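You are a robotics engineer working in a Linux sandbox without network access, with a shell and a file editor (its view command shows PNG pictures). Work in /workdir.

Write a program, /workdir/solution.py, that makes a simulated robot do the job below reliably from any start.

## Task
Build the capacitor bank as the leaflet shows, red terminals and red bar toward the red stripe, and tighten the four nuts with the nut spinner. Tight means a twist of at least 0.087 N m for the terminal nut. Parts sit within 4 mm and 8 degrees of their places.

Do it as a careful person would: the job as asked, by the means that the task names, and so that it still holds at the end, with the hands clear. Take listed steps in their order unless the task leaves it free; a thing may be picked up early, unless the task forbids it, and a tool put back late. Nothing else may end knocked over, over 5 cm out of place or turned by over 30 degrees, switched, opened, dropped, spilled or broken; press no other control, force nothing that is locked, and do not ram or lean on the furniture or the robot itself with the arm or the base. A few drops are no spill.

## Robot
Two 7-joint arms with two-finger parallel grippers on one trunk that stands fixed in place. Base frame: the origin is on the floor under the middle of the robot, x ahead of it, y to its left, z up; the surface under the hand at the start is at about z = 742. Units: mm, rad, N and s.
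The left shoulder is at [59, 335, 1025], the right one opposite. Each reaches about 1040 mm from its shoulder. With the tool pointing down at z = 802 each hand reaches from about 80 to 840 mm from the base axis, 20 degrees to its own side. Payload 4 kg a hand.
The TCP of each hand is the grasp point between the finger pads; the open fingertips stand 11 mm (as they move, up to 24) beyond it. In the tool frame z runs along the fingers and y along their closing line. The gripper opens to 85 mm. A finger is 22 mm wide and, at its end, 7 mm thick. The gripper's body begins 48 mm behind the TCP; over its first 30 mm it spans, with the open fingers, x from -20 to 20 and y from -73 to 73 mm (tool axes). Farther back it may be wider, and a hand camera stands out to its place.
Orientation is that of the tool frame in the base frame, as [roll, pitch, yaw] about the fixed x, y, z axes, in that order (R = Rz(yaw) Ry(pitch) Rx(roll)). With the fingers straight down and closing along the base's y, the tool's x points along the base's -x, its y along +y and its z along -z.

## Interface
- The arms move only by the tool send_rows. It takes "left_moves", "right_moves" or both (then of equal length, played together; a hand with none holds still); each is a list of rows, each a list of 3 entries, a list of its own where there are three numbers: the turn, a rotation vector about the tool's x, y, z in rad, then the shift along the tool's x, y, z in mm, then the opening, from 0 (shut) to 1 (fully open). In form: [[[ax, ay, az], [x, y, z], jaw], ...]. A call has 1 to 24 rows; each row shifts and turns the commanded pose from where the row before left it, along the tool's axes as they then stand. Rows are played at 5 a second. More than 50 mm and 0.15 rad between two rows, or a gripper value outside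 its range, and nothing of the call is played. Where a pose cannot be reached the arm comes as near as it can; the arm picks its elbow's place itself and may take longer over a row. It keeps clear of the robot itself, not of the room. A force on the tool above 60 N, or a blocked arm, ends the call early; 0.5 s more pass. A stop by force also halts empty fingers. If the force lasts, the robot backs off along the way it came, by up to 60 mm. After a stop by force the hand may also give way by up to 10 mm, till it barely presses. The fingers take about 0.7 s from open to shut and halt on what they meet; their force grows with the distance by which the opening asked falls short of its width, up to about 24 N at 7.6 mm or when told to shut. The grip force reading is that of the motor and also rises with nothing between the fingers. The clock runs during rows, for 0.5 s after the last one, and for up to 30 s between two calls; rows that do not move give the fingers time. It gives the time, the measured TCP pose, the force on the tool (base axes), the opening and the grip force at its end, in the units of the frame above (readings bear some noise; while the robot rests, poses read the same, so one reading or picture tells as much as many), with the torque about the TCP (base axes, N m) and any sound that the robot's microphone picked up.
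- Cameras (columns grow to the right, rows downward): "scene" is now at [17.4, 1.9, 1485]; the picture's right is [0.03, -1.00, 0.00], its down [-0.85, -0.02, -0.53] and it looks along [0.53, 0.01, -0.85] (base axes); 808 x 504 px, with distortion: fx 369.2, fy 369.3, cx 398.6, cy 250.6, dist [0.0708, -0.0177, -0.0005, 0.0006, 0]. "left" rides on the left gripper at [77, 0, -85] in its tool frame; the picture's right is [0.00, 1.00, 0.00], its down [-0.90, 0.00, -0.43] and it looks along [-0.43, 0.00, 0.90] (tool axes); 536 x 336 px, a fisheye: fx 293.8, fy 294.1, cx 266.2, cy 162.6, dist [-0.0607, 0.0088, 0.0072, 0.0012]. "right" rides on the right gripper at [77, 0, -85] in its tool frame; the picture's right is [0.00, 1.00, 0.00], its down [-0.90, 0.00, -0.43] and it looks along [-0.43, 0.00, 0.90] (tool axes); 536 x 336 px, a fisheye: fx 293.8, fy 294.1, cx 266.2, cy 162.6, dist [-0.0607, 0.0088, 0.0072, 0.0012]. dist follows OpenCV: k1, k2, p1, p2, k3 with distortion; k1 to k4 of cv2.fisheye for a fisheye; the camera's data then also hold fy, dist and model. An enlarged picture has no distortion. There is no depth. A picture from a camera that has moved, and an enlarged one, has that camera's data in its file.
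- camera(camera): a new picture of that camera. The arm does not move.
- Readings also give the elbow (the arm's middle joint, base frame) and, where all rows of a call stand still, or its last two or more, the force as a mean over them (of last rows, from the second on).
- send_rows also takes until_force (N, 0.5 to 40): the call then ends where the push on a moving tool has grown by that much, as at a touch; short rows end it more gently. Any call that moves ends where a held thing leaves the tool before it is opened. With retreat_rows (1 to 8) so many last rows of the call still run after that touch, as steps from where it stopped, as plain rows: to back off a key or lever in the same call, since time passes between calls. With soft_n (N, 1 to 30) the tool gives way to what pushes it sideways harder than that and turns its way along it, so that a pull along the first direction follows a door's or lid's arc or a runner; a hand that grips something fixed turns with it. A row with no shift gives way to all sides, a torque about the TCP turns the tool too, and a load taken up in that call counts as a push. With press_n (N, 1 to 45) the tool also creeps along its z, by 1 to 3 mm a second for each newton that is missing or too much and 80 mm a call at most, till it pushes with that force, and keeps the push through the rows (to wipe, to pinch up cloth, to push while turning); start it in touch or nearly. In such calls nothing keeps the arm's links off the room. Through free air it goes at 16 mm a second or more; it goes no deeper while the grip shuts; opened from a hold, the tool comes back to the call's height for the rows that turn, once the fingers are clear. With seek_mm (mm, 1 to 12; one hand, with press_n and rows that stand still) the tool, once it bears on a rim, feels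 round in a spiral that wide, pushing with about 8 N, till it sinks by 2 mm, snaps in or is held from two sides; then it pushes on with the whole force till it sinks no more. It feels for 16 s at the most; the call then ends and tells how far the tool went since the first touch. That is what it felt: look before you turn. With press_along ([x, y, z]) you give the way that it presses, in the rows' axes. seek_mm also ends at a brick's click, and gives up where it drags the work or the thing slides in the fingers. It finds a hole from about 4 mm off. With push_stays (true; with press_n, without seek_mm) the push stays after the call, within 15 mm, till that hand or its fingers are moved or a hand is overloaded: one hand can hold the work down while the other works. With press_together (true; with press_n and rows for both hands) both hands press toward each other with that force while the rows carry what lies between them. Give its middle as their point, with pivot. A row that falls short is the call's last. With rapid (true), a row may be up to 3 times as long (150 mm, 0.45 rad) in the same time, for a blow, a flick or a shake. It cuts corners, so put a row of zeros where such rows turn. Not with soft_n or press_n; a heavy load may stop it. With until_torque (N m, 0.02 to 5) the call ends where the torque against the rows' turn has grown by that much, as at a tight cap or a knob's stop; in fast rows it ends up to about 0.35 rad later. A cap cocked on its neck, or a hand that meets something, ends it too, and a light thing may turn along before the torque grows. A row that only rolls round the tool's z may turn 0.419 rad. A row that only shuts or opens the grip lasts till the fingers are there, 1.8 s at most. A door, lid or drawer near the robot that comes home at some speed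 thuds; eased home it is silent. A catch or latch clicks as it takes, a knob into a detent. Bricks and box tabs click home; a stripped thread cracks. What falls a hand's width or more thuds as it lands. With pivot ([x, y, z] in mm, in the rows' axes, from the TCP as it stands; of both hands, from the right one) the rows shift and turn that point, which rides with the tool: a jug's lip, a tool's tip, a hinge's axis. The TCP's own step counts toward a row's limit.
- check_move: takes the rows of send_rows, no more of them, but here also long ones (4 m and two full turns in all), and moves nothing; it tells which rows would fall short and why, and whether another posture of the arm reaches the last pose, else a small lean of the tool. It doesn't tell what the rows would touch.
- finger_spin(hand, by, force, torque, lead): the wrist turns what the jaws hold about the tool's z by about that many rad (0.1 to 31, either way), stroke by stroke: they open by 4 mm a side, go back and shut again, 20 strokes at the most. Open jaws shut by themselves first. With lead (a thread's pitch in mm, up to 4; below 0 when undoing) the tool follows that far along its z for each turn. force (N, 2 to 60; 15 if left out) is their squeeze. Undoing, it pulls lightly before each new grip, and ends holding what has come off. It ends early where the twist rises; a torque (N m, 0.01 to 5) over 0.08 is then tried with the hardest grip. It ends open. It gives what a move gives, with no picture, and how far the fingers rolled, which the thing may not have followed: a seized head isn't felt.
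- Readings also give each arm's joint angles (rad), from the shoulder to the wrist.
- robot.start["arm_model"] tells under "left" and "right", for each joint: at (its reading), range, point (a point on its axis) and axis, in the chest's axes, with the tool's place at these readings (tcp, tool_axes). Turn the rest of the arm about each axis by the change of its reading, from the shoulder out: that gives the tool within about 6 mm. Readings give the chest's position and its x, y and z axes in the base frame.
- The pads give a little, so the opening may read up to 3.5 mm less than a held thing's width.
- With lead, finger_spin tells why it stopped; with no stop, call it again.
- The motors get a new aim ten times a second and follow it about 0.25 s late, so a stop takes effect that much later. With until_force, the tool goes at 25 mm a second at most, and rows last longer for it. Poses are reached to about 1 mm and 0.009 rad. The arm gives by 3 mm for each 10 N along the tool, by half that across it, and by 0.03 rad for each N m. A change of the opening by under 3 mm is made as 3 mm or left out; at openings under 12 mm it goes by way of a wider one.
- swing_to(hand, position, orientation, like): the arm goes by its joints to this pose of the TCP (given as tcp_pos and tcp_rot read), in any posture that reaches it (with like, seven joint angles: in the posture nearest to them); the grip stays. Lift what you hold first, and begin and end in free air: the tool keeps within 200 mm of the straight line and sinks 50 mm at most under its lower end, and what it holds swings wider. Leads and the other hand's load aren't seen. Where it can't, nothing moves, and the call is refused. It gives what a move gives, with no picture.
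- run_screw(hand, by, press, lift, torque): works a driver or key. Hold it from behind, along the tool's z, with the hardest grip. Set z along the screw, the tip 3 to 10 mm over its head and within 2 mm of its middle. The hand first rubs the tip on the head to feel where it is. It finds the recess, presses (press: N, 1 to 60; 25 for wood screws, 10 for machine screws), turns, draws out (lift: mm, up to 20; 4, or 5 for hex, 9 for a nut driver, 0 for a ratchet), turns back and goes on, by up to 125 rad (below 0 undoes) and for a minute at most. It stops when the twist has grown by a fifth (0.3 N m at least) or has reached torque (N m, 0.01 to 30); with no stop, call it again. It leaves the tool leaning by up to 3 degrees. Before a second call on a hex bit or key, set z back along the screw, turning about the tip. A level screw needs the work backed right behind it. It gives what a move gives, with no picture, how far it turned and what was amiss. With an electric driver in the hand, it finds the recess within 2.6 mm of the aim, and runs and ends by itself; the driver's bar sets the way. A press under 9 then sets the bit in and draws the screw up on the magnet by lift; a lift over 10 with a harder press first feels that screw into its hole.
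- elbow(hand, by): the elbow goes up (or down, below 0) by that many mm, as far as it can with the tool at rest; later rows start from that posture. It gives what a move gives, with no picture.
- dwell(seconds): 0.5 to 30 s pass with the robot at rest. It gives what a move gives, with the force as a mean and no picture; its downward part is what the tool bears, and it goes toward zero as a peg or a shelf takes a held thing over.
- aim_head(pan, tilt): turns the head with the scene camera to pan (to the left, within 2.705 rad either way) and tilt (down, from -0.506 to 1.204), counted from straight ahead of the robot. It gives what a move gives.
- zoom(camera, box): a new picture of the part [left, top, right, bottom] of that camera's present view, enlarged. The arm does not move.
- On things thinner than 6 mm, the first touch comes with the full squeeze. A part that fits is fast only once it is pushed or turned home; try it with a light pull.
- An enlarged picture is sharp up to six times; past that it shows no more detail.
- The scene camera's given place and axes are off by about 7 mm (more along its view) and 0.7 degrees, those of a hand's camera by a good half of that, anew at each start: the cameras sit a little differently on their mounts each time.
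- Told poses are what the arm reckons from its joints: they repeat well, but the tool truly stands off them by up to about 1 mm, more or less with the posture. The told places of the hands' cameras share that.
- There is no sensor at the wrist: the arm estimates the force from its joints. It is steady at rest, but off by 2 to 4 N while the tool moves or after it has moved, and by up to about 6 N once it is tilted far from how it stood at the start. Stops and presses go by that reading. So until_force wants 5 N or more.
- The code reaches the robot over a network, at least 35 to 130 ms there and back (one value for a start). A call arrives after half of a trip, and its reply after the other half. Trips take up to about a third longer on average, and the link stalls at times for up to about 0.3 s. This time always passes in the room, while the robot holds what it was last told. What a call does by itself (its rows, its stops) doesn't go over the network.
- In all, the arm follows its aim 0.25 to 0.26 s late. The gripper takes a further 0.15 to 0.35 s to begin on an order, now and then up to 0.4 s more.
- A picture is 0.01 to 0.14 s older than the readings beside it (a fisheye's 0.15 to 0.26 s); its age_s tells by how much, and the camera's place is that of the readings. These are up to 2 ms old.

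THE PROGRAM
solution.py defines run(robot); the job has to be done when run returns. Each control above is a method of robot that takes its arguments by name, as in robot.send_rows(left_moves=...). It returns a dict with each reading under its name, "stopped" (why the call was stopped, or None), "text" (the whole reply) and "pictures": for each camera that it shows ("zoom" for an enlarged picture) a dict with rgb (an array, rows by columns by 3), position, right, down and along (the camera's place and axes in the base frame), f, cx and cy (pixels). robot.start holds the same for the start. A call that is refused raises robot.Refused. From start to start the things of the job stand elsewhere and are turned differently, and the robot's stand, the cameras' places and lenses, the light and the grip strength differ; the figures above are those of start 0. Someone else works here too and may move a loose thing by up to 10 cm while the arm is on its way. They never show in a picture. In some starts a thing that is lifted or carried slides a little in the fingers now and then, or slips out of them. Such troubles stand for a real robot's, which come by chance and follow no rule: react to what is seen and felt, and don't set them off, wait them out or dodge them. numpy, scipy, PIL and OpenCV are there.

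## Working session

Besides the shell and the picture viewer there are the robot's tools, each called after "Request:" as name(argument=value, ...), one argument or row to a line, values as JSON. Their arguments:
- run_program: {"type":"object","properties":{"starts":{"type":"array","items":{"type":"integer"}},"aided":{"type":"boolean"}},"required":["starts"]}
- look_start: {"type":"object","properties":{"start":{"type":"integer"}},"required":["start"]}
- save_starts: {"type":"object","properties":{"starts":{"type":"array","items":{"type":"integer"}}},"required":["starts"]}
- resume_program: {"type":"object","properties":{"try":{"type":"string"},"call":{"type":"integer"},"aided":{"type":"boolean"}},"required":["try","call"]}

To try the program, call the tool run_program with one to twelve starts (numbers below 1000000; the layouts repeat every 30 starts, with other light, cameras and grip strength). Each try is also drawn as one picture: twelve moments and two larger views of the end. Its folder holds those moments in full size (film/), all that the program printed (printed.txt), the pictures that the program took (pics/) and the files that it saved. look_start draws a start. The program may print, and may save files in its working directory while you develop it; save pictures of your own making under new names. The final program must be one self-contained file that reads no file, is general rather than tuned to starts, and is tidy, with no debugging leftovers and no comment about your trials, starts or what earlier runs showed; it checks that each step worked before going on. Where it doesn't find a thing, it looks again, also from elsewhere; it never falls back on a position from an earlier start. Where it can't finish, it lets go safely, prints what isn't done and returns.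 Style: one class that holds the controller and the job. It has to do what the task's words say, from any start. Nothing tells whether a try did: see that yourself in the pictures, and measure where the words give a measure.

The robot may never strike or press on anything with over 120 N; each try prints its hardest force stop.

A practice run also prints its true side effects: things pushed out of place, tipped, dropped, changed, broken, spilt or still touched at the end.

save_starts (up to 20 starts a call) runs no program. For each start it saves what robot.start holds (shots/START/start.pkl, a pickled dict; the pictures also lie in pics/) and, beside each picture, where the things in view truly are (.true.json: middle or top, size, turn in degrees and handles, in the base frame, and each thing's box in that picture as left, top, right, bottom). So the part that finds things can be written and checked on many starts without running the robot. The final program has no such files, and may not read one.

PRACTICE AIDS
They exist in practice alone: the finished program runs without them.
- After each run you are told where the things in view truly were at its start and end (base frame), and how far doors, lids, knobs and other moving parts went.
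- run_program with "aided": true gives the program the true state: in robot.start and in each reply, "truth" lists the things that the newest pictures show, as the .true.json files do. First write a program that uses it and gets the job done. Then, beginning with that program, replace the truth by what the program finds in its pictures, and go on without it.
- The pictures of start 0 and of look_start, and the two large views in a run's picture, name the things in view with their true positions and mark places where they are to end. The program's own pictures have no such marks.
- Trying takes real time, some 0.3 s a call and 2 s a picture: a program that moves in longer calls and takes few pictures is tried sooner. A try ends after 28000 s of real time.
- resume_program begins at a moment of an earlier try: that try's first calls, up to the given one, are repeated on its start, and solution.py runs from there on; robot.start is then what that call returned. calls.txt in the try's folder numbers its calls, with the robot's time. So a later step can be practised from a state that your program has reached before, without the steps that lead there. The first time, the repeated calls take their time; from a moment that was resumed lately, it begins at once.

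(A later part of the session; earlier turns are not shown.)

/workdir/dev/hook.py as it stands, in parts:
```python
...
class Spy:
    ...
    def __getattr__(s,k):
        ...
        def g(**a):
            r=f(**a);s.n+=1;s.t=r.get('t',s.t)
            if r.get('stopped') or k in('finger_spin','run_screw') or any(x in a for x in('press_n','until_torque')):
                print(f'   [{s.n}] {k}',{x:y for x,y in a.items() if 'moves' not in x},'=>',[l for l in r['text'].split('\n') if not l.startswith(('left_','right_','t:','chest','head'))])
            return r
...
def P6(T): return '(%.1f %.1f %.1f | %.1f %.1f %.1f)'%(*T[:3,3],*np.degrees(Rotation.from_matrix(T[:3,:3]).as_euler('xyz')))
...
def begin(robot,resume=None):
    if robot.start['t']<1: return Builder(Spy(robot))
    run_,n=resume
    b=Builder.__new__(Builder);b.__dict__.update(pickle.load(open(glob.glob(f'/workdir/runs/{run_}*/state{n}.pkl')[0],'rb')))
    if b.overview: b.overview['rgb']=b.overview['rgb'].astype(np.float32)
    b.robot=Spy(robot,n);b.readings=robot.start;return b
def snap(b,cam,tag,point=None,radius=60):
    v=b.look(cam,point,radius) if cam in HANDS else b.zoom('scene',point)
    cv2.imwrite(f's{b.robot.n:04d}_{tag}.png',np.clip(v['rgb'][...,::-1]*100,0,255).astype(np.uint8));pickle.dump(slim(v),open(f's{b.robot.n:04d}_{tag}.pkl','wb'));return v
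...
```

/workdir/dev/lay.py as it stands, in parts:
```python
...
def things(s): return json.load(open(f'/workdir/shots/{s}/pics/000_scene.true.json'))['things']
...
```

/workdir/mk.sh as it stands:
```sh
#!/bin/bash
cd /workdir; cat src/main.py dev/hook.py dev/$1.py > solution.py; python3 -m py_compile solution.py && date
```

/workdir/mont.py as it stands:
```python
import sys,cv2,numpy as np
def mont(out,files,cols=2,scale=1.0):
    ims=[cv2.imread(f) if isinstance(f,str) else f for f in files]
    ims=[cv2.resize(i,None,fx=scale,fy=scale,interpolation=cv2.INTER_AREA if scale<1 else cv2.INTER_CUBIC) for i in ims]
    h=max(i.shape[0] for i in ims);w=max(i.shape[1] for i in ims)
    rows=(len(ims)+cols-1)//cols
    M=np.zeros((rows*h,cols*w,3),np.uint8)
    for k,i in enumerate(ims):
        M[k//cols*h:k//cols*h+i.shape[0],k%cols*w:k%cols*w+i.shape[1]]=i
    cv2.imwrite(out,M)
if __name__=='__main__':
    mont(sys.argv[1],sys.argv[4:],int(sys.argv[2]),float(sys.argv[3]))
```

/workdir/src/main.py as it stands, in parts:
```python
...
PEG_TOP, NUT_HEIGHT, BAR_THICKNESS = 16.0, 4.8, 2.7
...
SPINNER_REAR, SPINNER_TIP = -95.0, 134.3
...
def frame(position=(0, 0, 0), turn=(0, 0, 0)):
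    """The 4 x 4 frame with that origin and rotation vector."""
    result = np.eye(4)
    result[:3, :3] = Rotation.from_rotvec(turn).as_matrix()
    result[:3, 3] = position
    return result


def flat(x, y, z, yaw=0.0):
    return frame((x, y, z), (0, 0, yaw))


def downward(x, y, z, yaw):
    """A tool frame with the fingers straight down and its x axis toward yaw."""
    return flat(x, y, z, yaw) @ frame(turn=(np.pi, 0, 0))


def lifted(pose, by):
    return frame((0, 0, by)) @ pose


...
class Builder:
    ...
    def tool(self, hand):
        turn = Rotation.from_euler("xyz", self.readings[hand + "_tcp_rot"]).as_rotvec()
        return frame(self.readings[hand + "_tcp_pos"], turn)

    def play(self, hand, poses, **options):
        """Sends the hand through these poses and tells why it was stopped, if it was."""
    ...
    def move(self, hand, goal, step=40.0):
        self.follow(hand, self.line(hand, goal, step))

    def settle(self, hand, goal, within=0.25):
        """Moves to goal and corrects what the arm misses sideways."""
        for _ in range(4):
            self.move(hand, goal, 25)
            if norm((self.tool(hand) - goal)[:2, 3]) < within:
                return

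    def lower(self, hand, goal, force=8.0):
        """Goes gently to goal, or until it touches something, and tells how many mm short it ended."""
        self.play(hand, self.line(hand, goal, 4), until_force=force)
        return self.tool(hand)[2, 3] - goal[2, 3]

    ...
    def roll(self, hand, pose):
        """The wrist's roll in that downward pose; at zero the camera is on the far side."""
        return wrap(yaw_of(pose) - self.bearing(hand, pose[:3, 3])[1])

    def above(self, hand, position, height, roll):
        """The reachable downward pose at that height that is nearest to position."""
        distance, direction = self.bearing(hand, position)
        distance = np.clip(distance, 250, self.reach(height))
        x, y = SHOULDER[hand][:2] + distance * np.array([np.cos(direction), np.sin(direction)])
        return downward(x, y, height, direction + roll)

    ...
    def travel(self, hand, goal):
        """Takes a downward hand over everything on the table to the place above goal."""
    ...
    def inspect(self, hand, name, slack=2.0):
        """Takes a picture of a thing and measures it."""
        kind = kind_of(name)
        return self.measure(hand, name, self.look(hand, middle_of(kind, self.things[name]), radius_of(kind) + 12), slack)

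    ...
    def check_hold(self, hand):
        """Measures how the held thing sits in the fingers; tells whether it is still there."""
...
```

Request:
resume_program(
  try="009_start43",
  call=250,
  aided=true,
)

```text
start 43: the program ran to its end; ended at 813 s after 157 calls; force stops 0; side effects: kb driver is still touched; picture: runs/012_start43/film.png
truly, at the start (base frame, mm): capacitor clamp plate middle [434.0, 52.0, 756.0], turned -93.0 degrees; brown stud capacitor middle [418.0, 186.0, 790.0], turned 77.0 degrees; brown stud capacitor middle [463.0, -147.0, 790.0], turned -149.0 degrees; cream insulating barrier middle [293.0, 33.0, 753.0], turned 124.0 degrees; red bus bar middle [586.0, -70.0, 755.0], turned 146.0 degrees; blue bus bar middle [396.0, -147.0, 755.0], turned 79.0 degrees; terminal nut middle [539.0, 168.0, 760.0], turned -79.0 degrees; terminal nut middle [547.0, 127.0, 760.0], turned -79.0 degrees; terminal nut middle [555.0, 86.0, 760.0], turned -79.0 degrees; terminal nut middle [563.0, 44.0, 760.0], turned -79.0 degrees; wooden peg holder middle [551.0, 106.0, 752.0], turned -79.0 degrees; nut spinner middle [506.0, -262.0, 757.0], turned 13.0 degrees; capacitor bank leaflet middle [756.0, 58.0, 874.0], turned -94.0 degrees; yellow test lead middle [395.0, -423.0, 744.0]; green test lead middle [285.0, -423.0, 744.0]
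truly, at the end (base frame, mm): capacitor clamp plate middle [434.0, 55.0, 756.0], turned -93.0 degrees; brown stud capacitor middle [432.0, 24.0, 795.0], turned -97.0 degrees; brown stud capacitor middle [436.0, 86.0, 795.0], turned -104.0 degrees; cream insulating barrier middle [434.0, 55.0, 838.0], turned 86.0 degrees; red bus bar middle [423.0, 56.0, 846.0], turned -93.0 degrees; blue bus bar middle [445.0, 52.0, 846.0], turned 87.0 degrees; terminal nut middle [425.0, 88.0, 843.0], turned 40.0 degrees; terminal nut middle [443.0, 22.0, 842.0], turned 116.0 degrees; terminal nut middle [563.0, 44.0, 760.0], turned -79.0 degrees; nut spinner middle [444.0, 31.0, 983.0], turned 122.0 degrees; wooden peg holder middle [551.0, 106.0, 752.0], turned -79.0 degrees; capacitor bank leaflet middle [756.0, 58.0, 874.0], turned -94.0 degrees; yellow test lead middle [395.0, -423.0, 744.0]; yellow banana plug middle [372.0, -572.0, 748.0], turned -91.0 degrees; yellow banana plug middle [417.0, -572.0, 748.0], turned -90.0 degrees; green test lead middle [285.0, -423.0, 744.0]
3 80.3 77.4) d=(-1.7 -0.5 0.6 | -0.7 0.7 -0.1)
   [391] fit spinner q=0.29 (427.1 86.9 988.6 | -43.1 86.1 -45.5) d=(-4.7 -3.4 -0.2 | -0.4 -0.5 1.4)
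[391 t734] check_hold left -> True
   [396] fit nut q=0.57 (444.4 20.2 841.2 | 0.0 0.0 1.0) d=(0.1 1.5 0.0 | 0.0 0.0 -19.8)
   [398] fit spinner q=0.32 (442.6 19.4 1005.9 | 99.0 89.1 -30.6) d=(-1.0 -1.2 0.3 | 0.0 -0.1 0.6)
   [398] fit spinner q=0.38 (442.8 19.0 1007.4 | 113.7 88.7 -15.9) d=(-2.5 -0.7 0.5 | -0.0 0.3 0.9)
   [398] fit spinner q=0.36 (446.2 16.7 1010.9 | 98.3 81.8 -30.2) d=(-5.9 -1.3 0.1 | -1.0 1.1 1.0)
   [398] fit spinner q=0.36 (441.4 20.6 1008.8 | -90.2 84.0 140.3) d=(-3.9 2.0 0.2 | -0.2 -0.2 0.6)
   [398] fit spinner q=0.39 (442.6 19.8 998.6 | 84.0 89.4 -45.6) d=(2.3 -1.4 0.1 | 0.0 -0.3 0.3)
   [398] fit spinner q=0.26 (447.2 17.0 1000.4 | 95.5 81.7 -33.5) d=(0.7 -1.6 -0.7 | -0.6 0.7 1.1)
   [398] fit spinner q=0.37 (440.4 21.4 1006.4 | -88.3 84.3 142.5) d=(-5.3 0.6 0.2 | -0.3 -0.4 0.9)
   [398] fit spinner q=0.40 (442.0 20.1 997.3 | 93.0 89.3 -36.6) d=(-0.4 -2.1 0.2 | 0.0 -0.2 0.5)
   [398] fit spinner q=0.26 (448.9 15.1 996.1 | 98.9 82.9 -29.8) d=(1.3 0.9 -0.3 | -0.9 1.0 -0.2)
   [398] fit spinner q=0.38 (439.6 22.3 1003.5 | -87.5 84.5 143.4) d=(-6.3 -0.7 0.0 | -0.4 -0.5 1.1)
   [398] fit spinner q=0.39 (440.5 20.9 999.7 | 102.7 87.4 -26.8) d=(-7.8 -3.7 0.5 | -0.1 0.3 2.3)
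   [398] fit spinner q=0.26 (448.1 15.8 994.0 | 98.8 82.5 -29.7) d=(-1.7 0.2 -0.3 | -1.0 1.1 0.3)
   [398] fit spinner q=0.35 (438.3 23.4 999.7 | -87.0 84.7 143.9) d=(-7.3 -2.6 -0.0 | -0.5 -0.5 1.3)
[398 t745] check_hold left -> True
[399 t748] tighten left 2 -> (443.2 20.5 1040.0 | 180.0 0.0 -39.3)
[399 t748] over (-0.3 0.1 -5.1 | -0.1 0.1 0.3) F [-0.6, -0.4, 0.1] T [-0.12, -0.17, -0.07] w 29.3 q [0.681, 0.447, 0.007, 1.285, -0.005, 1.41, 0.019]
   [402] run_screw {'hand': 'left', 'by': 70, 'press': 10, 'lift': 9, 'torque': 0.12} => ['turned: 2.251', 'stopped: the bit has left its recess']
[402 t810] screwed (-3.5 -8.5 0.5 | 0.9 3.5 92.2) F [-0.5, 0.8, 2.3] T [-0.12, -0.13, -0.04] w 29.3 q [0.494, 0.445, -0.204, 1.318, 0.026, 1.374, 1.611]
 ['stopped', 'text', 't', 'left_tcp_pos', 'left_tcp_rot', 'left_force', 'left_wrist_torque', 'left_width', 'left_grasp_force', 'left_joint angles', 'left_elbow', 'right_tcp_pos', 'right_tcp_rot', 'right_force', 'right_wrist_torque', 'right_width', 'right_grasp_force', 'right_joint angles', 'right_elbow', 'chest position', 'chest axes', 'head pan, tilt', 'turned', 'truth', 'pictures']
```

```bash
cd /workdir; awk '/fit spinner/{c[$1]++; if(c[$1]>1) next} {print}' runs/012_start43/printed.txt | cut -c1-330 | head -120; ls runs/012_start43 | grep -v pkl | grep -v 'bb' | tr '\n' ' '
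```

```text
{'leaflet': '(658.0 62.0 742.0 | 0.0 0.0 -94.0)', 'plate': '(434.3 51.6 741.1 | 0.0 0.0 -92.9)', 'holder': '(546.0 102.0 742.0 | 0.0 0.0 -80.0)', 'spinner': '(484.0 -270.0 756.5 | 0.0 0.0 12.0)', 'barrier': '(435.3 50.5 828.6 | 0.0 0.0 87.0)', 'red bar': '(424.1 50.9 833.3 | 0.0 0.0 -93.1)', 'blue bar': '(445.9 50.5 833.3 | 0.0 
   [256] fit holder q=0.97 (550.8 106.5 741.7 | 0.0 0.0 -79.3) d=(0.4 -0.3 -0.2 | 0.0 0.0 0.7)
[256 t441] sight left holder [546. 102. 742.] -> True
   [258] fit nut q=1.00 (539.3 168.4 757.8 | 0.0 0.0 -79.0) d=(0.1 0.3 0.2 | 0.0 0.0 0.3)
   [258] fit nut q=1.00 (539.3 168.4 757.8 | 0.0 0.0 -74.7) d=(0.1 0.2 0.1 | 0.0 0.0 -15.5)
   [258] fit nut q=1.00 (539.3 168.3 757.8 | 0.0 0.0 -85.0) d=(0.0 0.3 0.1 | 0.0 0.0 14.4)
[258 t442] plan nut -> [0.13, left, (0.0 0.0 24.3 | 180.0 0.0 150.0), 0]
   [263] fit nut q=1.00 (539.3 167.9 758.1 | 0.0 0.0 -79.1) d=(0.4 -0.1 0.2 | 0.0 0.0 -0.2)
   [263] fit nut q=1.00 (539.3 167.9 758.1 | 0.0 0.0 -78.5) d=(0.4 -0.2 0.3 | 0.0 0.0 -19.6)
   [263] fit nut q=1.00 (539.3 167.9 758.1 | 0.0 0.0 -79.5) d=(0.4 0.0 0.3 | 0.0 0.0 19.5)
[265 t449] lower left (539.3 167.9 782.3 | 180.0 0.0 70.9) -> 0.56 F [0.0, -0.3, 1.6] w 20.3
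[267 t452] grip left 0 -> 10.10 F [-0.9, -0.1, 1.9] w 10.1
   [270] fit nut q=1.00 (540.0 168.1 781.2 | 0.0 -0.2 -79.6) d=(-0.7 0.2 -0.1 | 0.0 -0.1 -0.1)
[270 t454] check_hold left -> True
[270 t454] pick left nut (0.0 0.0 24.3 | 180.0 0.0 150.0) -> True
   [274] fit stud q=0.90 (426.0 82.7 842.1 | 0.0 0.0 -92.9) d=(-0.7 0.1 -0.0 | 0.0 0.0 0.0)
   [279] fit nut q=1.00 (425.6 82.5 867.1 | -0.0 0.1 -35.8) d=(0.5 -0.4 0.1 | 0.1 0.1 -0.1)
[279 t466] check_hold left -> True
   [281] send_rows {'until_force': 5} => ["left joints allow a turn about the tool's z of: [6.283, -1.396]", "stopped in row 2 (left hand): the force on the tool changed by as much as was asked; the commanded pose now lies on the row's line, as far along as the tool got"]
[281 t468] lower left (426.2 82.8 862.4 | 180.0 0.0 114.4) 5 -> 3.94 F [-0.9, 0.6, 0.6] w 10.1
   [282] send_rows {'press_n': 5} => ["left joints allow a turn about the tool's z of: [6.283, -1.396]"]
   [283] send_rows {'press_n': 5} => ["left joints allow a turn about the tool's z of: [1.396, -6.283]"]
   sank 0.6999999999999318 nut z -0.7585731865289063 [381.9, 369.9, 1293.0] [-0.096, 0.894, -1.211, 1.765, 0.915, 1.169, 1.803]
[284 t479] grip left 15 -> 15.20 F [-2.4, -0.5, 1.0] w 15.2
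[285 t480] let_go left 15 30 -> None
   [287] fit nut q=0.97 (426.1 82.9 841.2 | 0.0 0.0 26.3) d=(0.2 0.1 0.2 | 0.0 0.0 0.2)
   [287] fit nut q=0.97 (426.1 82.9 841.3 | 0.0 0.0 30.5) d=(0.2 0.0 0.2 | 0.0 0.0 -15.5)
   [287] fit nut q=0.97 (426.1 82.9 841.3 | 0.0 0.0 22.5) d=(0.1 0.1 0.2 | 0.0 0.0 16.6)
[287 t481] start_nut 1 -> None
   [291] fit holder q=1.00 (551.1 106.2 741.6 | 0.0 0.0 -79.2) d=(-0.4 1.4 -0.3 | 0.0 0.0 0.8)
[291 t488] sight left holder [550.79 106.54 741.66] -> True
   [293] fit nut q=0.30 (539.0 167.6 757.5 | 0.0 0.0 -80.0) d=(0.4 -0.4 -0.0 | 0.0 0.0 -0.8)
   [293] fit nut q=0.27 (538.8 167.9 757.5 | 0.0 0.0 -60.3) d=(-0.1 -0.5 -0.0 | 0.0 0.0 -1.1)
   [293] fit nut q=0.30 (538.9 167.4 757.5 | 0.0 0.0 -96.6) d=(0.7 -0.3 -0.0 | 0.0 0.0 2.7)
   [295] fit nut q=1.00 (547.1 127.0 757.7 | 0.0 0.0 -79.3) d=(-0.2 0.0 0.2 | 0.0 0.0 -0.1)
   [295] fit nut q=1.00 (547.1 127.0 757.7 | 0.0 0.0 -74.1) d=(-0.2 0.1 0.1 | 0.0 0.0 -15.0)
   [295] fit nut q=1.00 (547.1 127.1 757.6 | 0.0 0.0 -86.2) d=(-0.3 -0.1 0.1 | 0.0 0.0 13.1)
[295 t490] plan nut -> [0.13, left, (0.0 0.0 24.3 | 180.0 0.0 150.0), 0]
   [300] fit nut q=1.00 (547.2 126.6 758.0 | 0.0 0.0 -79.0) d=(0.5 -0.0 0.2 | 0.0 0.0 0.3)
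   [300] fit nut q=1.00 (547.2 126.6 758.0 | 0.0 0.0 -78.4) d=(0.4 -0.2 0.3 | 0.0 0.0 -19.1)
   [300] fit nut q=1.00 (547.2 126.6 758.0 | 0.0 0.0 -79.7) d=(0.4 0.2 0.3 | 0.0 0.0 19.7)
[305 t512] lower left (547.2 126.6 782.3 | 180.0 0.0 71.0) -> -0.97 F [-0.7, 0.2, 2.6] w 19.9
[307 t514] grip left 0 -> 10.10 F [-0.7, 0.4, 2.1] w 10.1
   [310] fit nut q=1.00 (547.2 127.4 781.3 | -0.3 -0.0 -79.1) d=(-1.0 0.9 -0.2 | -0.0 -0.2 -0.5)
[310 t516] check_hold left -> True
[310 t516] pick left nut (0.0 0.0 24.3 | 180.0 0.0 150.0) -> True
   [314] fit stud q=0.67 (445.4 18.7 842.1 | 0.0 0.0 -92.9) d=(0.3 0.7 -0.0 | 0.0 0.0 0.0)
   [319] fit nut q=0.95 (444.3 20.6 866.8 | 0.2 -0.3 -41.3) d=(-0.7 -0.0 -0.2 | 0.0 -0.1 -0.2)
[319 t528] check_hold left -> True
   [321] send_rows {'until_force': 5} => ["left joints allow a turn about the tool's z of: [6.283, -1.396]", "stopped in row 2 (left hand): the force on the tool changed by as much as was asked; the commanded pose now lies on the row's line, as far along as the tool got"]
[321 t531] lower left (446.0 17.0 862.7 | -180.0 0.0 109.6) 5 -> 3.70 F [-2.1, 0.7, 2.4] w 10.1
   [322] send_rows {'press_n': 5} => ["left joints allow a turn about the tool's z of: [6.283, -1.396]"]
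   [323] send_rows {'press_n': 5} => ["left joints allow a turn about the tool's z of: [1.396, -6.283]"]
   sank 1.0 nut z -1.2018176029071128 [398.9, 312.2, 1273.0] [0.079, 0.953, -1.154, 1.567, 0.911, 1.237, 1.895]
[324 t542] grip left 15 -> 15.20 F [-2.1, 0.0, 2.2] w 15.2
[325 t543] let_go left 15 30 -> None
   [327] fit nut q=1.00 (444.8 18.8 841.2 | 0.0 0.0 20.8) d=(-0.5 0.3 0.1 | 0.0 0.0 0.1)
   [327] fit nut q=1.00 (444.8 18.8 841.3 | 0.0 0.0 24.1) d=(-0.4 0.4 0.2 | 0.0 0.0 -16.7)
   [327] fit nut q=1.00 (444.8 18.8 841.3 | 0.0 0.0 18.7) d=(-0.6 0.1 0.2 | 0.0 0.0 18.0)
[327 t544] start_nut 2 -> None
=== MARK nuts call 328 t 545.0
   [334] fit spinner q=0.56 (485.9 -267.0 754.3 | 0.0 2.2 13.1) d=(1.3 1.8 0.2 | -0.0 0.0 1.1)
[334 t565] sight right spinner [ 484.  -270.   756.5] -> True
[334 t565] plan spinner -> [1, right, (0.0 0.0 13.5 | 180.0 0.0 0.0), 0]
   [339] fit spinner q=0.71 (485.8 -266.6 754.2 | -0.0 2.2 12.9) d=(-0.1 0.4 -0.1 | 0.0 0.0 -0.1)
[341 t578] lower right (486.3 -266.5 767.7 | 180.0 2.2 12.9) -> 0.36 F [-1.3, 0.7, -1.1] w 50.0
[343 t581] grip right 0 -> 27.20 F [-1.4, 0.4, 0.3] w 27.2
   [346] fit spinner q=0.78 (485.7 -267.1 796.6 | -0.0 2.1 13.1) d=(0.0 -0.2 -0.8 | 0.0 0.2 0.2)
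[346 t583] check_hold right -> True
[346 t583] pick right spinner (0.0 0.0 13.5 | 180.0 0.0 0.0) -> True
   [351] fit spinner q=0.60 (422.8 13.5 1029.4 | 100.4 88.9 -0.0) d=(-0.0 0.6 0.3 | -0.0 0.0 0.5)
[351 t599] check_hold right -> True
   [359] fit spinner q=0.45 (422.8 13.6 1030.6 | 129.9 88.9 29.5) d=(-0.2 -0.1 0.0 | -0.0 0.7 -0.1)
[361 t620] lower left (421.8 13.0 1090.6 | -179.3 -0.8 -10.4) -> -1.66 F [-1.4, 0.6, 3.0] w 60.0
[363 t622] grip left 0 -> 29.30 F [-1.4, 1.2, 2.2] w 29.3
[364 t624] grip right 50 -> 50.00 F [1.4, -1.0, 0.3] w 50.0
[370 t642] take_spinner left -> None
=== MARK spinner call 371 t 643.2
   [373] fit spinner q=0.70 (403.9 335.1 1120.2 | 117.1 89.6 116.9) d=(-0.1 0.4 -0.0 | -0.0 0.1 0.3)
[373 t644] check_hold left -> True
   [378] fit nut q=1.00 (426.1 82.6 841.2 | 0.0 0.0 26.8) d=(-0.1 -0.3 0.0 | 0.0 0.0 0.6)
   [380] fit spinner q=0.64 (425.5 84.1 1006.0 | 146.2 89.7 21.7) d=(-0.2 0.2 -0.2 | -0.0 0.0 0.0)
[380 t659] check_hold left -> True
[381 t662] tighten left 1 -> (424.8 82.8 1040.0 | 180.0 0.0 -34.5)
[381 t662] over (0.0 0.3 -4.3 | -0.3 0.2 0.0) F [-1.1, 0.4, 1.0] T [-0.11, -0.2, -0.1] w 29.3 q [0.555, 0.323, -0.049, 1.471, 0.01, 1.342, -0.002]
   [384] run_screw {'hand': 'left', 'by': 70, 'press': 10, 'lift': 9, 'torque': 0.15} => ['turned: 0.524', 'stopped: the twist has grown']
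[384 t729] screwed (-3.9 -6.8 8.7 | -2.7 2.6 -121.9) F [0.6, -0.6, 0.7] T [-0.28, 0.03, 0.0] w 29.3 q [1.48, 0.686, 1.55, 1.564, -0.648, 1.511, -1.456]
t: 729.0
left_tcp_pos: [425.5, 90.6, 1031.3]
left_tcp_rot: [3.095, -0.045, 1.525]
left_force: [0.6, -0.6, 0.7]
left_wrist_torque: [-0.28, 0.03, 0.0]
left_width: 29.3
left_grasp_force: 44.9
left_joint angles: [1.48, 0.686, 1.55, 1.564, -0.648, 1.511, -1.456]
left_elbow: [96.0, 61.0, 1345.9]
right_tcp_pos: [376.8, -469.2, 1180.1]
right_tcp_rot: [3.14, 0.0, -1.974]
right_force: [1.0, -0.1, 0.5]
right_wrist_torque: [0.01, 0.14, -0.18]
right_width: 50.0
right_grasp_force: 0.0
right_joint angles: [-0.305, 0.08, 0.127, 1.346, -0.01, 1.717, -1.543]
right_elbow: [91.9, -346.1, 1444.1]
chest position: [0.0, -0.1, 1024.9]
chest axes: [[1.0, 0.0, 0.0], [0.0, 1.0, 0.0], [0.0, 0.0, 1.0]]
head pan, tilt: [0.0, 1.0]
turned: 0.524
stopped: the twist has grown ['stopped', 'text', 't', 'left_tcp_pos', 'left_tcp_rot', 'left_force', 'left_wrist_torque', 'left_width', 'left_grasp_force', 'left_joint angles', 'left_elbow', 'right_tcp_pos', 'right_tcp_rot', 'right_force', 'right_wrist_torque', 'right_width', 'right_grasp_force', 'right_joint angles', 'right_elbo
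   [391] fit spinner q=0.31 (427.7 93.5 997.7 | 53.2 85.7 50.4) d=(-1.1 -1.2 0.5 | 0.0 -0.2 0.6)
[391 t734] check_hold left -> True
   [396] fit nut q=0.57 (444.4 20.2 841.2 | 0.0 0.0 1.0) d=(0.1 1.5 0.0 | 0.0 0.0 -19.8)
   [398] fit spinner q=0.32 (442.6 19.4 1005.9 | 99.0 89.1 -30.6) d=(-1.0 -1.2 0.3 | 0.0 -0.1 0.6)
[398 t745] check_hold left -> True
[399 t748] tighten left 2 -> (443.2 20.5 1040.0 | 180.0 0.0 -39.3)
[399 t748] over (-0.3 0.1 -5.1 | -0.1 0.1 0.3) F [-0.6, -0.4, 0.1] T [-0.12, -0.17, -0.07] w 29.3 q [0.681, 0.447, 0.007, 1.285, -0.005, 1.41, 0.019]
   [402] run_screw {'hand': 'left', 'by': 70, 'press': 10, 'lift': 9, 'torque': 0.12} => ['turned: 2.251', 'stopped: the bit has left its recess']
[402 t810] screwed (-3.5 -8.5 0.5 | 0.9 3.5 92.2) F [-0.5, 0.8, 2.3] T [-0.12, -0.13, -0.04] w 29.3 q [0.494, 0.445, -0.204, 1.318, 0.026, 1.374, 1.611]
 ['stopped', 'text', 't', 'left_tcp_pos', 'left_tcp_rot', 'left_force', 'left_wrist_torque', 'left_width', 'left_grasp_force', 'left_joint angles', 'left_elbow', 'right_tcp_pos', 'right_tcp_rot', 'right_force', 'right_wrist_torque', 'right_width', 'right_grasp_force', 'right_joint angles', 'right_elbow', 'chest position', 'chest
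calls.txt f0256_holder.jpg f0258_nut.jpg f0258_nutb.jpg f0263_nut.jpg f0263_nutb.jpg f0270_nut.jpg f0274_stud.jpg f0279_nut.jpg f0287_nut.jpg f0287_nutb.jpg f0291_holder.jpg f0293_nut.jpg f0293_nutb.jpg f0295_nut.jpg f0295_nutb.jpg f0300_nut.jpg f0300_nutb.jpg f0310_nut.jpg f0314_stud.jpg f0319_nut.jpg f0327_nut.jpg f0327_nutb.jpg f0334_spinner.jpg f0339_spinner.jpg f0346_spinner.jpg f0351_spinner.jpg f0351_spinnerb.jpg f0359_spinner.jpg f0373_spinner.jpg f0373_spinnerb.jpg f0378_nut.jpg f0380_spinner.jpg f0380_spinnerb.jpg f0391_spinner.jpg f0391_spinnerb.jpg f0396_nut.jpg f0398_spinner.jpg f0398_spinnerb.jpg film film.png pics printed.txt s0383_over.png s0386_screwed.png s0389_out.png s0401_over.png s0404_screwed.png s0407_out.png solution.py 
```

View /workdir/runs/012_start43/film.png

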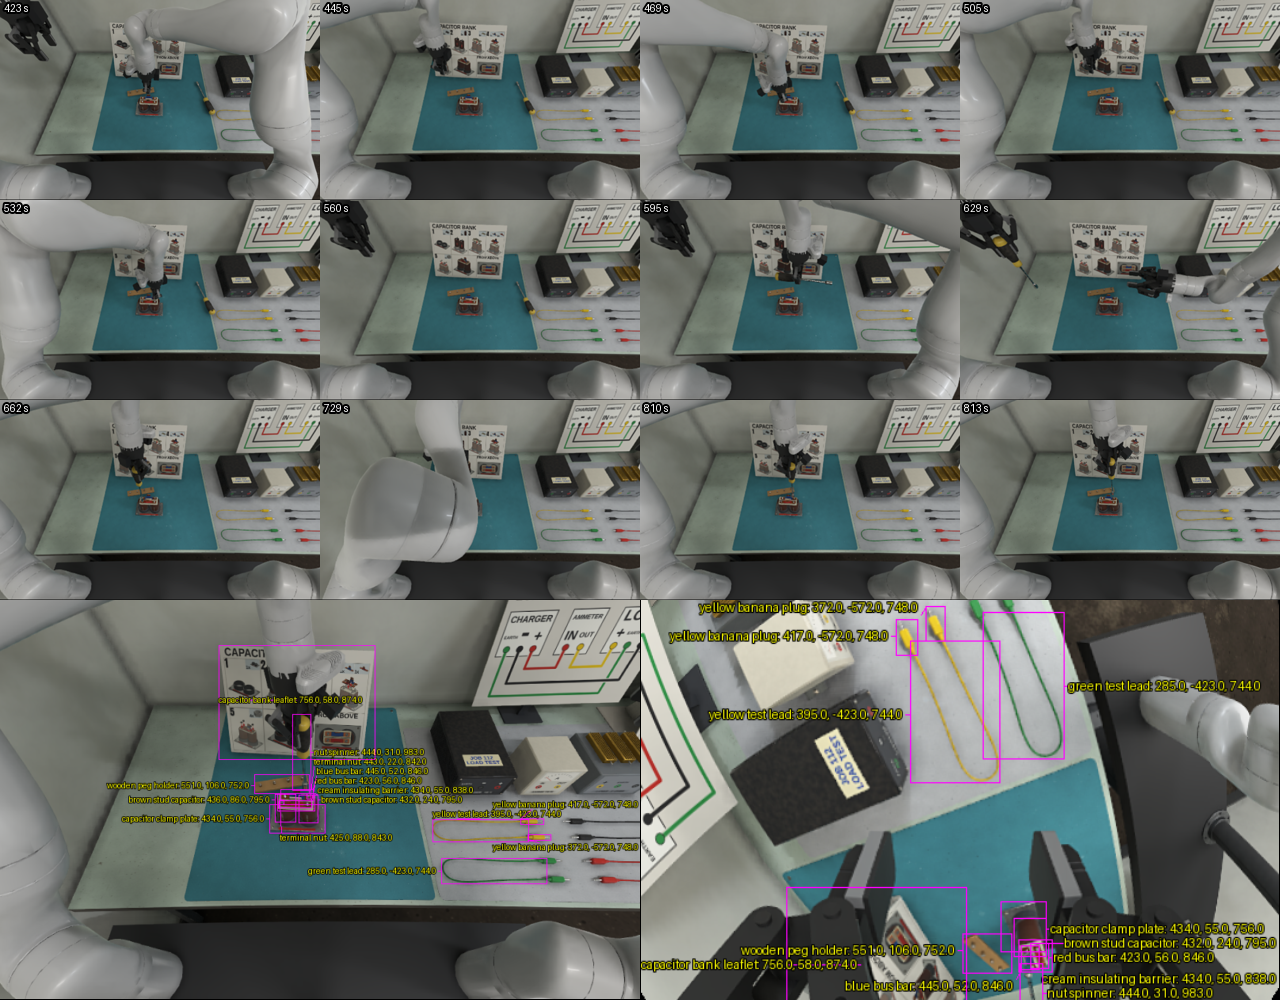

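```bash
cd /workdir/runs/012_start43; python3 ../../mont.py /tmp/a.png 3 0.85 s0383_over.png s0386_screwed.png s0389_out.png s0401_over.png s0404_screwed.png s0407_out.png; python3 ../../mont.py /tmp/b.png 3 0.85 f0334_spinner.jpg f0346_spinner.jpg f0351_spinner.jpg f0359_spinner.jpg f0380_spinner.jpg f0391_spinner.jpg; tail -30 calls.txt | cut -c1-250
```

```text
378 657.7 s zoom
379 659.0 s dwell
380 659.0 s zoom
381 662.0 s send_rows
382 663.1 s dwell
383 663.1 s zoom
384 729.0 s run_screw
385 730.1 s dwell
386 730.1 s zoom
387 731.5 s send_rows
388 732.5 s dwell
389 732.6 s zoom
390 733.7 s dwell
391 733.7 s zoom
392 737.1 s send_rows
393 742.3 s swing_to
394 743.0 s send_rows
395 744.1 s dwell
396 744.1 s zoom
397 745.2 s dwell
398 745.3 s zoom
399 748.5 s send_rows
400 749.5 s dwell
401 749.6 s zoom
402 809.8 s run_screw
403 810.8 s dwell
404 810.9 s zoom
405 812.3 s send_rows
406 813.3 s dwell
407 813.4 s zoom
```

View /tmp/a.png

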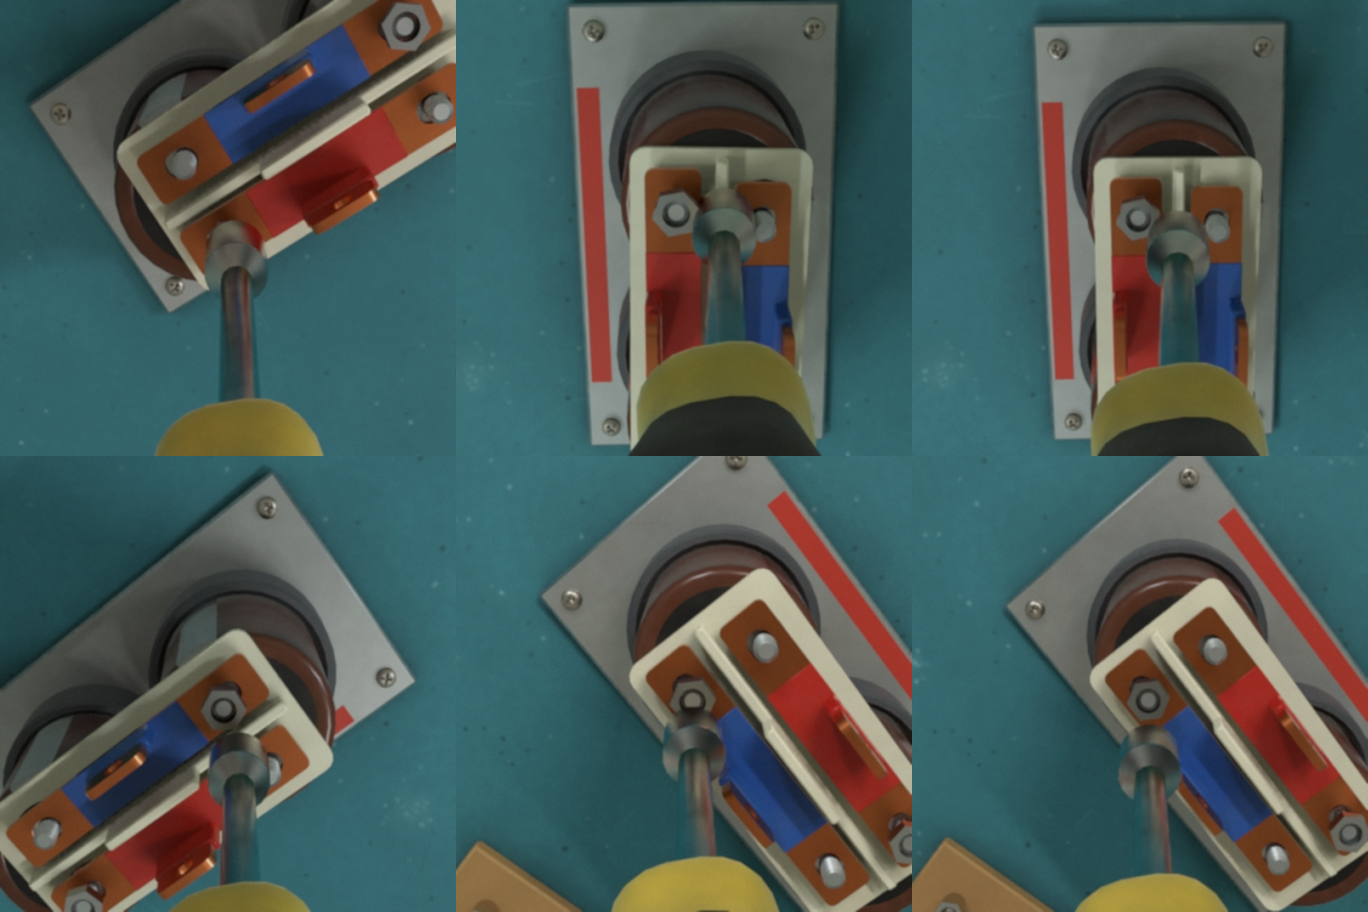

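View /tmp/b.png

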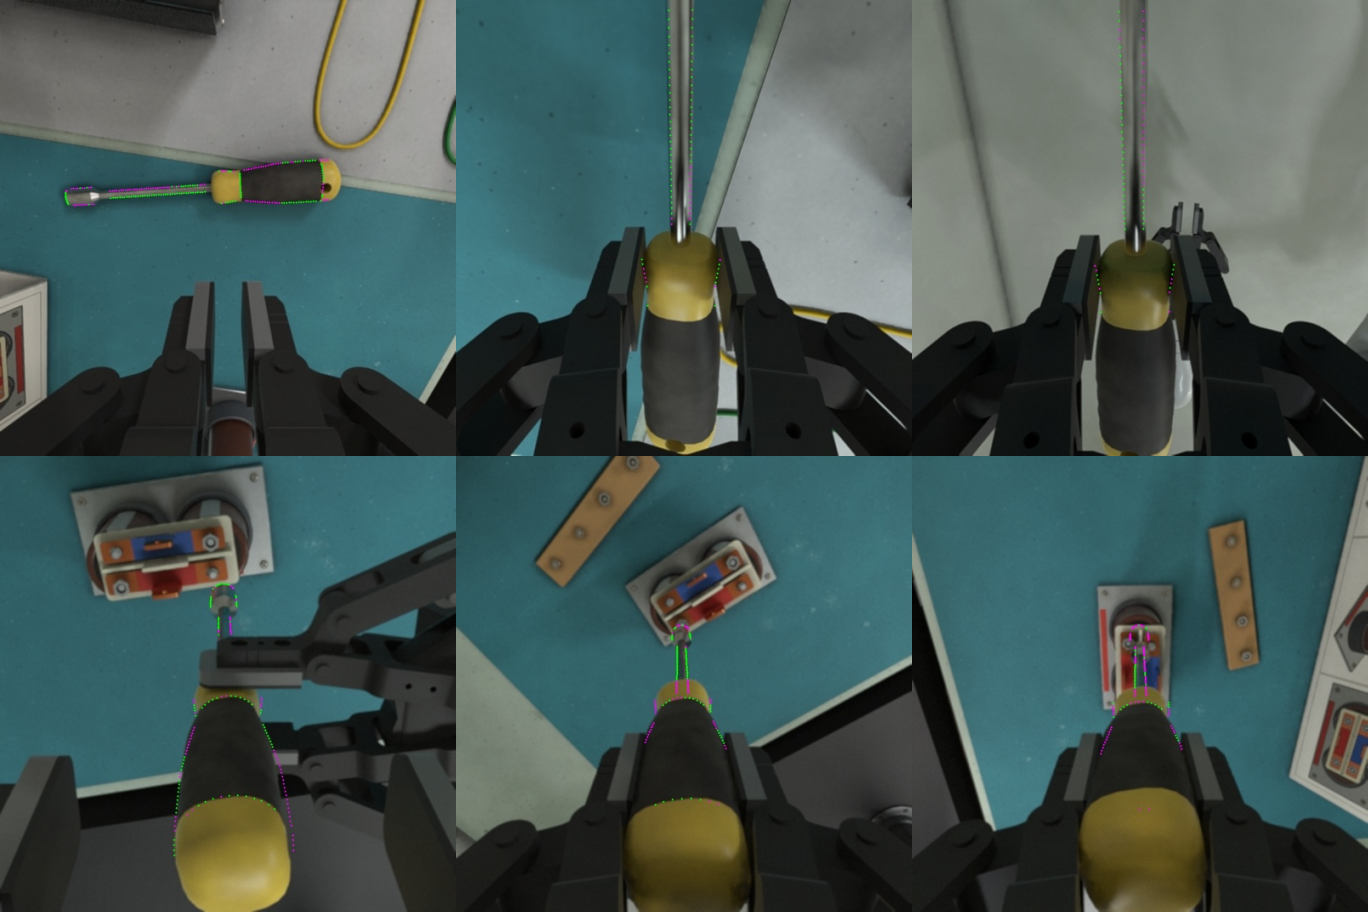

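```bash
cd /workdir; cat >> dev/hook.py <<'E'
def truth(b,word='nut'):
    t=b.robot.last.get('truth') if hasattr(b.robot,'last') else None
    if isinstance(t,dict): t=t.get('things',t)
    if t: print('      truth',[(x['name'][-8:],x.get('centre'),x.get('yaw')) for x in t if any(w in x['name'] for w in word.split('|'))])
E
sed -i "s/r=f(\*\*a);s.n+=1;/r=f(**a);s.last=r;s.n+=1;/; s/if not l.startswith(('left_','right_','t:','chest','head'))/if not l.startswith(('left','right','t:','chest','head'))/" dev/hook.py
cat > dev/x4.py <<'E'
def tipst(b,h,tag,top):
    r=b.readings;T=b.tool(h);tip=(T@b.held[h][1]@frame((SPINNER_TIP,0,0)))[:3,3]
    print(f'[{b.robot.n} t{b.robot.t:.0f}] {tag} tip',tip-top,'tcp',T[:3,3]-top,'roll %.2f'%b.roll(h,T),'F',r[h+'_force'],'T',r[h+'_wrist_torque'],'w',r[h+'_width'],'q7',r[h+'_joint angles'][6])
def run(robot):
    b=begin(robot,('012',371));h='left'
    try:
        nut='nut 1';top=b.things[nut][:3,3]+(0,0,NUT_HEIGHT)
        b.check_hold(h);tip=b.held[h][1]@frame((SPINNER_TIP,0,0));print('hold',P6(b.held[h][1]),tip[:3,3])
        goal=b.above(h,top,top[2]+tip[2,3],2.6);goal[:3,3]=top-goal[:3,:3]@tip[:3,3]
        b.travel(h,lifted(goal,45));b.move(h,lifted(goal,25));b.inspect(h,nut,1.);b.check_hold(h)
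        obs=downward(top[0],top[1]-130,890,0);b.opening['right']=85;b.travel('right',lifted(frame((0,-60,0))@obs,60));b.move('right',obs@frame(turn=(1.,0,0)))
        top=b.things[nut][:3,3]+(0,0,NUT_HEIGHT);tip=b.held[h][1]@frame((SPINNER_TIP,0,0));goal[:3,3]=top-goal[:3,:3]@tip[:3,3];ax=frame(tip[:3,3])
        b.settle(h,lifted(goal,3),.5);tipst(b,h,'over',top);snap(b,'right','over',top,20);truth(b)
        b.lower(h,lifted(goal,-6),5);tipst(b,h,'touch',top);snap(b,'right','touch',top,20);truth(b)
        a=0
        for i,d in enumerate([.2]*6+[.5]*8):
            z=b.tool(h)[2,3]-goal[2,3]
            b.play(h,[lifted(goal,z)@ax@flat(0,0,0,a+d*k/4)@inv(ax) for k in(1,2,3,4)],press_n=5);a+=d;tipst(b,h,'turn %.1f'%a,top)
            if i%3==2 or i==13: snap(b,'right','turn',top,20);truth(b)
        b.move(h,lifted(b.tool(h),12),4);tipst(b,h,'out',top);snap(b,'right','out',top,20);truth(b)
        b.check_hold(h);print('hold',P6(b.held[h][1]))
    except Exception: traceback.print_exc(file=sys.stdout)
E
./mk.sh x4
```

```text
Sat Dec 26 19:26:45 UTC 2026
```

Request:
resume_program(
  try="012_start43",
  call=371,
  aided=true,
)

```text
start 43: the program ran to its end; ended at 703 s after 49 calls; force stops 0; side effects: kb driver is still touched; picture: runs/013_start43/film.png
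truly, at the start (base frame, mm): capacitor clamp plate middle [434.0, 52.0, 756.0], turned -93.0 degrees; brown stud capacitor middle [418.0, 186.0, 790.0], turned 77.0 degrees; brown stud capacitor middle [463.0, -147.0, 790.0], turned -149.0 degrees; cream insulating barrier middle [293.0, 33.0, 753.0], turned 124.0 degrees; red bus bar middle [586.0, -70.0, 755.0], turned 146.0 degrees; blue bus bar middle [396.0, -147.0, 755.0], turned 79.0 degrees; terminal nut middle [539.0, 168.0, 760.0], turned -79.0 degrees; terminal nut middle [547.0, 127.0, 760.0], turned -79.0 degrees; terminal nut middle [555.0, 86.0, 760.0], turned -79.0 degrees; terminal nut middle [563.0, 44.0, 760.0], turned -79.0 degrees; wooden peg holder middle [551.0, 106.0, 752.0], turned -79.0 degrees; nut spinner middle [506.0, -262.0, 757.0], turned 13.0 degrees; capacitor bank leaflet middle [756.0, 58.0, 874.0], turned -94.0 degrees; yellow test lead middle [395.0, -423.0, 744.0]; green test lead middle [285.0, -423.0, 744.0]
truly, at the end (base frame, mm): capacitor clamp plate middle [435.0, 51.0, 756.0], turned -93.0 degrees; brown stud capacitor middle [434.0, 20.0, 795.0], turned -97.0 degrees; brown stud capacitor middle [436.0, 83.0, 795.0], turned -97.0 degrees; cream insulating barrier middle [435.0, 52.0, 838.0], turned 87.0 degrees; red bus bar middle [424.0, 54.0, 846.0], turned -94.0 degrees; blue bus bar middle [446.0, 51.0, 846.0], turned 87.0 degrees; terminal nut middle [425.0, 84.0, 842.0], turned 130.0 degrees; terminal nut middle [445.0, 19.0, 843.0], turned 21.0 degrees; terminal nut middle [555.0, 86.0, 760.0], turned -79.0 degrees; terminal nut middle [563.0, 44.0, 760.0], turned -79.0 degrees; nut spinner middle [427.0, 87.0, 960.0], turned 94.0 degrees; wooden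 peg holder middle [551.0, 106.0, 752.0], turned -79.0 degrees; capacitor bank leaflet middle [756.0, 58.0, 874.0], turned -94.0 degrees; yellow test lead middle [395.0, -423.0, 744.0]; green test lead middle [285.0, -423.0, 744.0]
6.0, 83.0, 842.0], -172.0), ('inal nut', [445.0, 19.0, 843.0], 21.0), ('inal nut', [555.0, 86.0, 760.0], -79.0), ('inal nut', [563.0, 44.0, 760.0], -79.0), (' spinner', [423.0, 85.0, 949.0], 154.0)]
   [412] send_rows {'press_n': 5} => []
[412 t697] turn 4.7 tip [-0.42 -0.27 -9.99] tcp [  1.     0.72 184.23] roll -2.10 F [-1.7, -0.8, 4.8] T [-0.17, -0.28, 0.07] w 29.3 q7 1.742
   [413] send_rows {'press_n': 5} => []
[413 t698] turn 5.2 tip [ -0.37   0.75 -10.1 ] tcp [  0.5   -0.18 184.13] roll -2.60 F [-1.8, -0.2, 5.5] T [-0.39, -0.09, -0.03] w 29.3 q7 2.166
      truth [('inal nut', [426.0, 84.0, 842.0], 131.0), ('inal nut', [445.0, 19.0, 843.0], 21.0), ('inal nut', [555.0, 86.0, 760.0], -79.0), ('inal nut', [563.0, 44.0, 760.0], -79.0), (' spinner', [426.0, 86.0, 949.0], 96.0)]
[416 t700] out tip [0.34 3.29 0.32] tcp [  1.1    0.42 194.53] roll -2.60 F [-1.1, 1.0, -0.8] T [-0.28, -0.23, -0.1] w 29.3 q7 2.168
      truth [('inal nut', [425.0, 84.0, 842.0], 130.0), ('inal nut', [445.0, 19.0, 843.0], 21.0), ('inal nut', [555.0, 86.0, 760.0], -79.0), ('inal nut', [563.0, 44.0, 760.0], -79.0), (' spinner', [427.0, 87.0, 960.0], 93.0)]
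   [420] fit spinner q=0.42 (426.4 84.3 980.8 | 23.3 89.3 110.0) d=(0.0 -0.0 0.2 | -0.0 0.2 0.0)
   [420] fit spinner q=0.39 (426.4 84.0 980.8 | 30.5 89.4 117.3) d=(0.1 0.0 -0.1 | -0.0 0.3 0.1)
   [420] fit spinner q=0.30 (422.1 84.1 985.0 | 82.6 82.0 169.1) d=(-3.8 -0.6 -0.2 | 0.2 -0.2 0.8)
   [420] fit spinner q=0.31 (429.9 83.5 979.6 | -86.1 82.6 0.2) d=(1.3 2.1 -0.4 | 0.3 0.4 -0.8)
   [420] fit spinner q=0.41 (426.9 84.0 979.7 | 45.0 89.4 131.7) d=(-2.8 -0.5 -0.2 | -0.0 0.4 0.2)
   [420] fit spinner q=0.36 (422.8 84.0 972.9 | 82.5 82.6 169.1) d=(4.1 -2.3 -0.4 | 0.2 -0.2 0.3)
   [420] fit spinner q=0.28 (431.0 83.6 976.8 | -86.6 82.7 -0.3) d=(0.3 0.8 -0.3 | 0.4 0.4 -0.7)
   [420] fit spinner q=0.42 (427.8 83.9 978.1 | 56.4 89.2 143.2) d=(-5.2 -1.3 -0.2 | -0.0 0.4 0.4)
   [420] fit spinner q=0.35 (423.0 84.0 972.4 | 83.0 82.5 169.7) d=(0.6 -2.1 -0.4 | 0.1 -0.1 0.4)
   [420] fit spinner q=0.27 (432.4 83.3 973.8 | -85.7 82.9 0.7) d=(-0.5 -0.7 -0.5 | 0.3 0.3 -0.4)
   [420] fit spinner q=0.34 (429.6 83.5 971.0 | 40.9 88.9 127.6) d=(-3.1 -3.2 -0.6 | 0.0 -0.0 0.5)
   [420] fit spinner q=0.36 (423.3 84.0 971.5 | 83.5 82.3 170.2) d=(-3.5 -1.8 -0.4 | 0.1 -0.1 0.5)
   [420] fit spinner q=0.27 (433.8 83.3 970.3 | -85.7 83.1 0.7) d=(-1.9 -2.2 -0.6 | 0.3 0.3 -0.3)
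[420 t702] check_hold left -> True
hold (0.3 -0.0 59.9 | -74.1 -89.7 -15.9)
```

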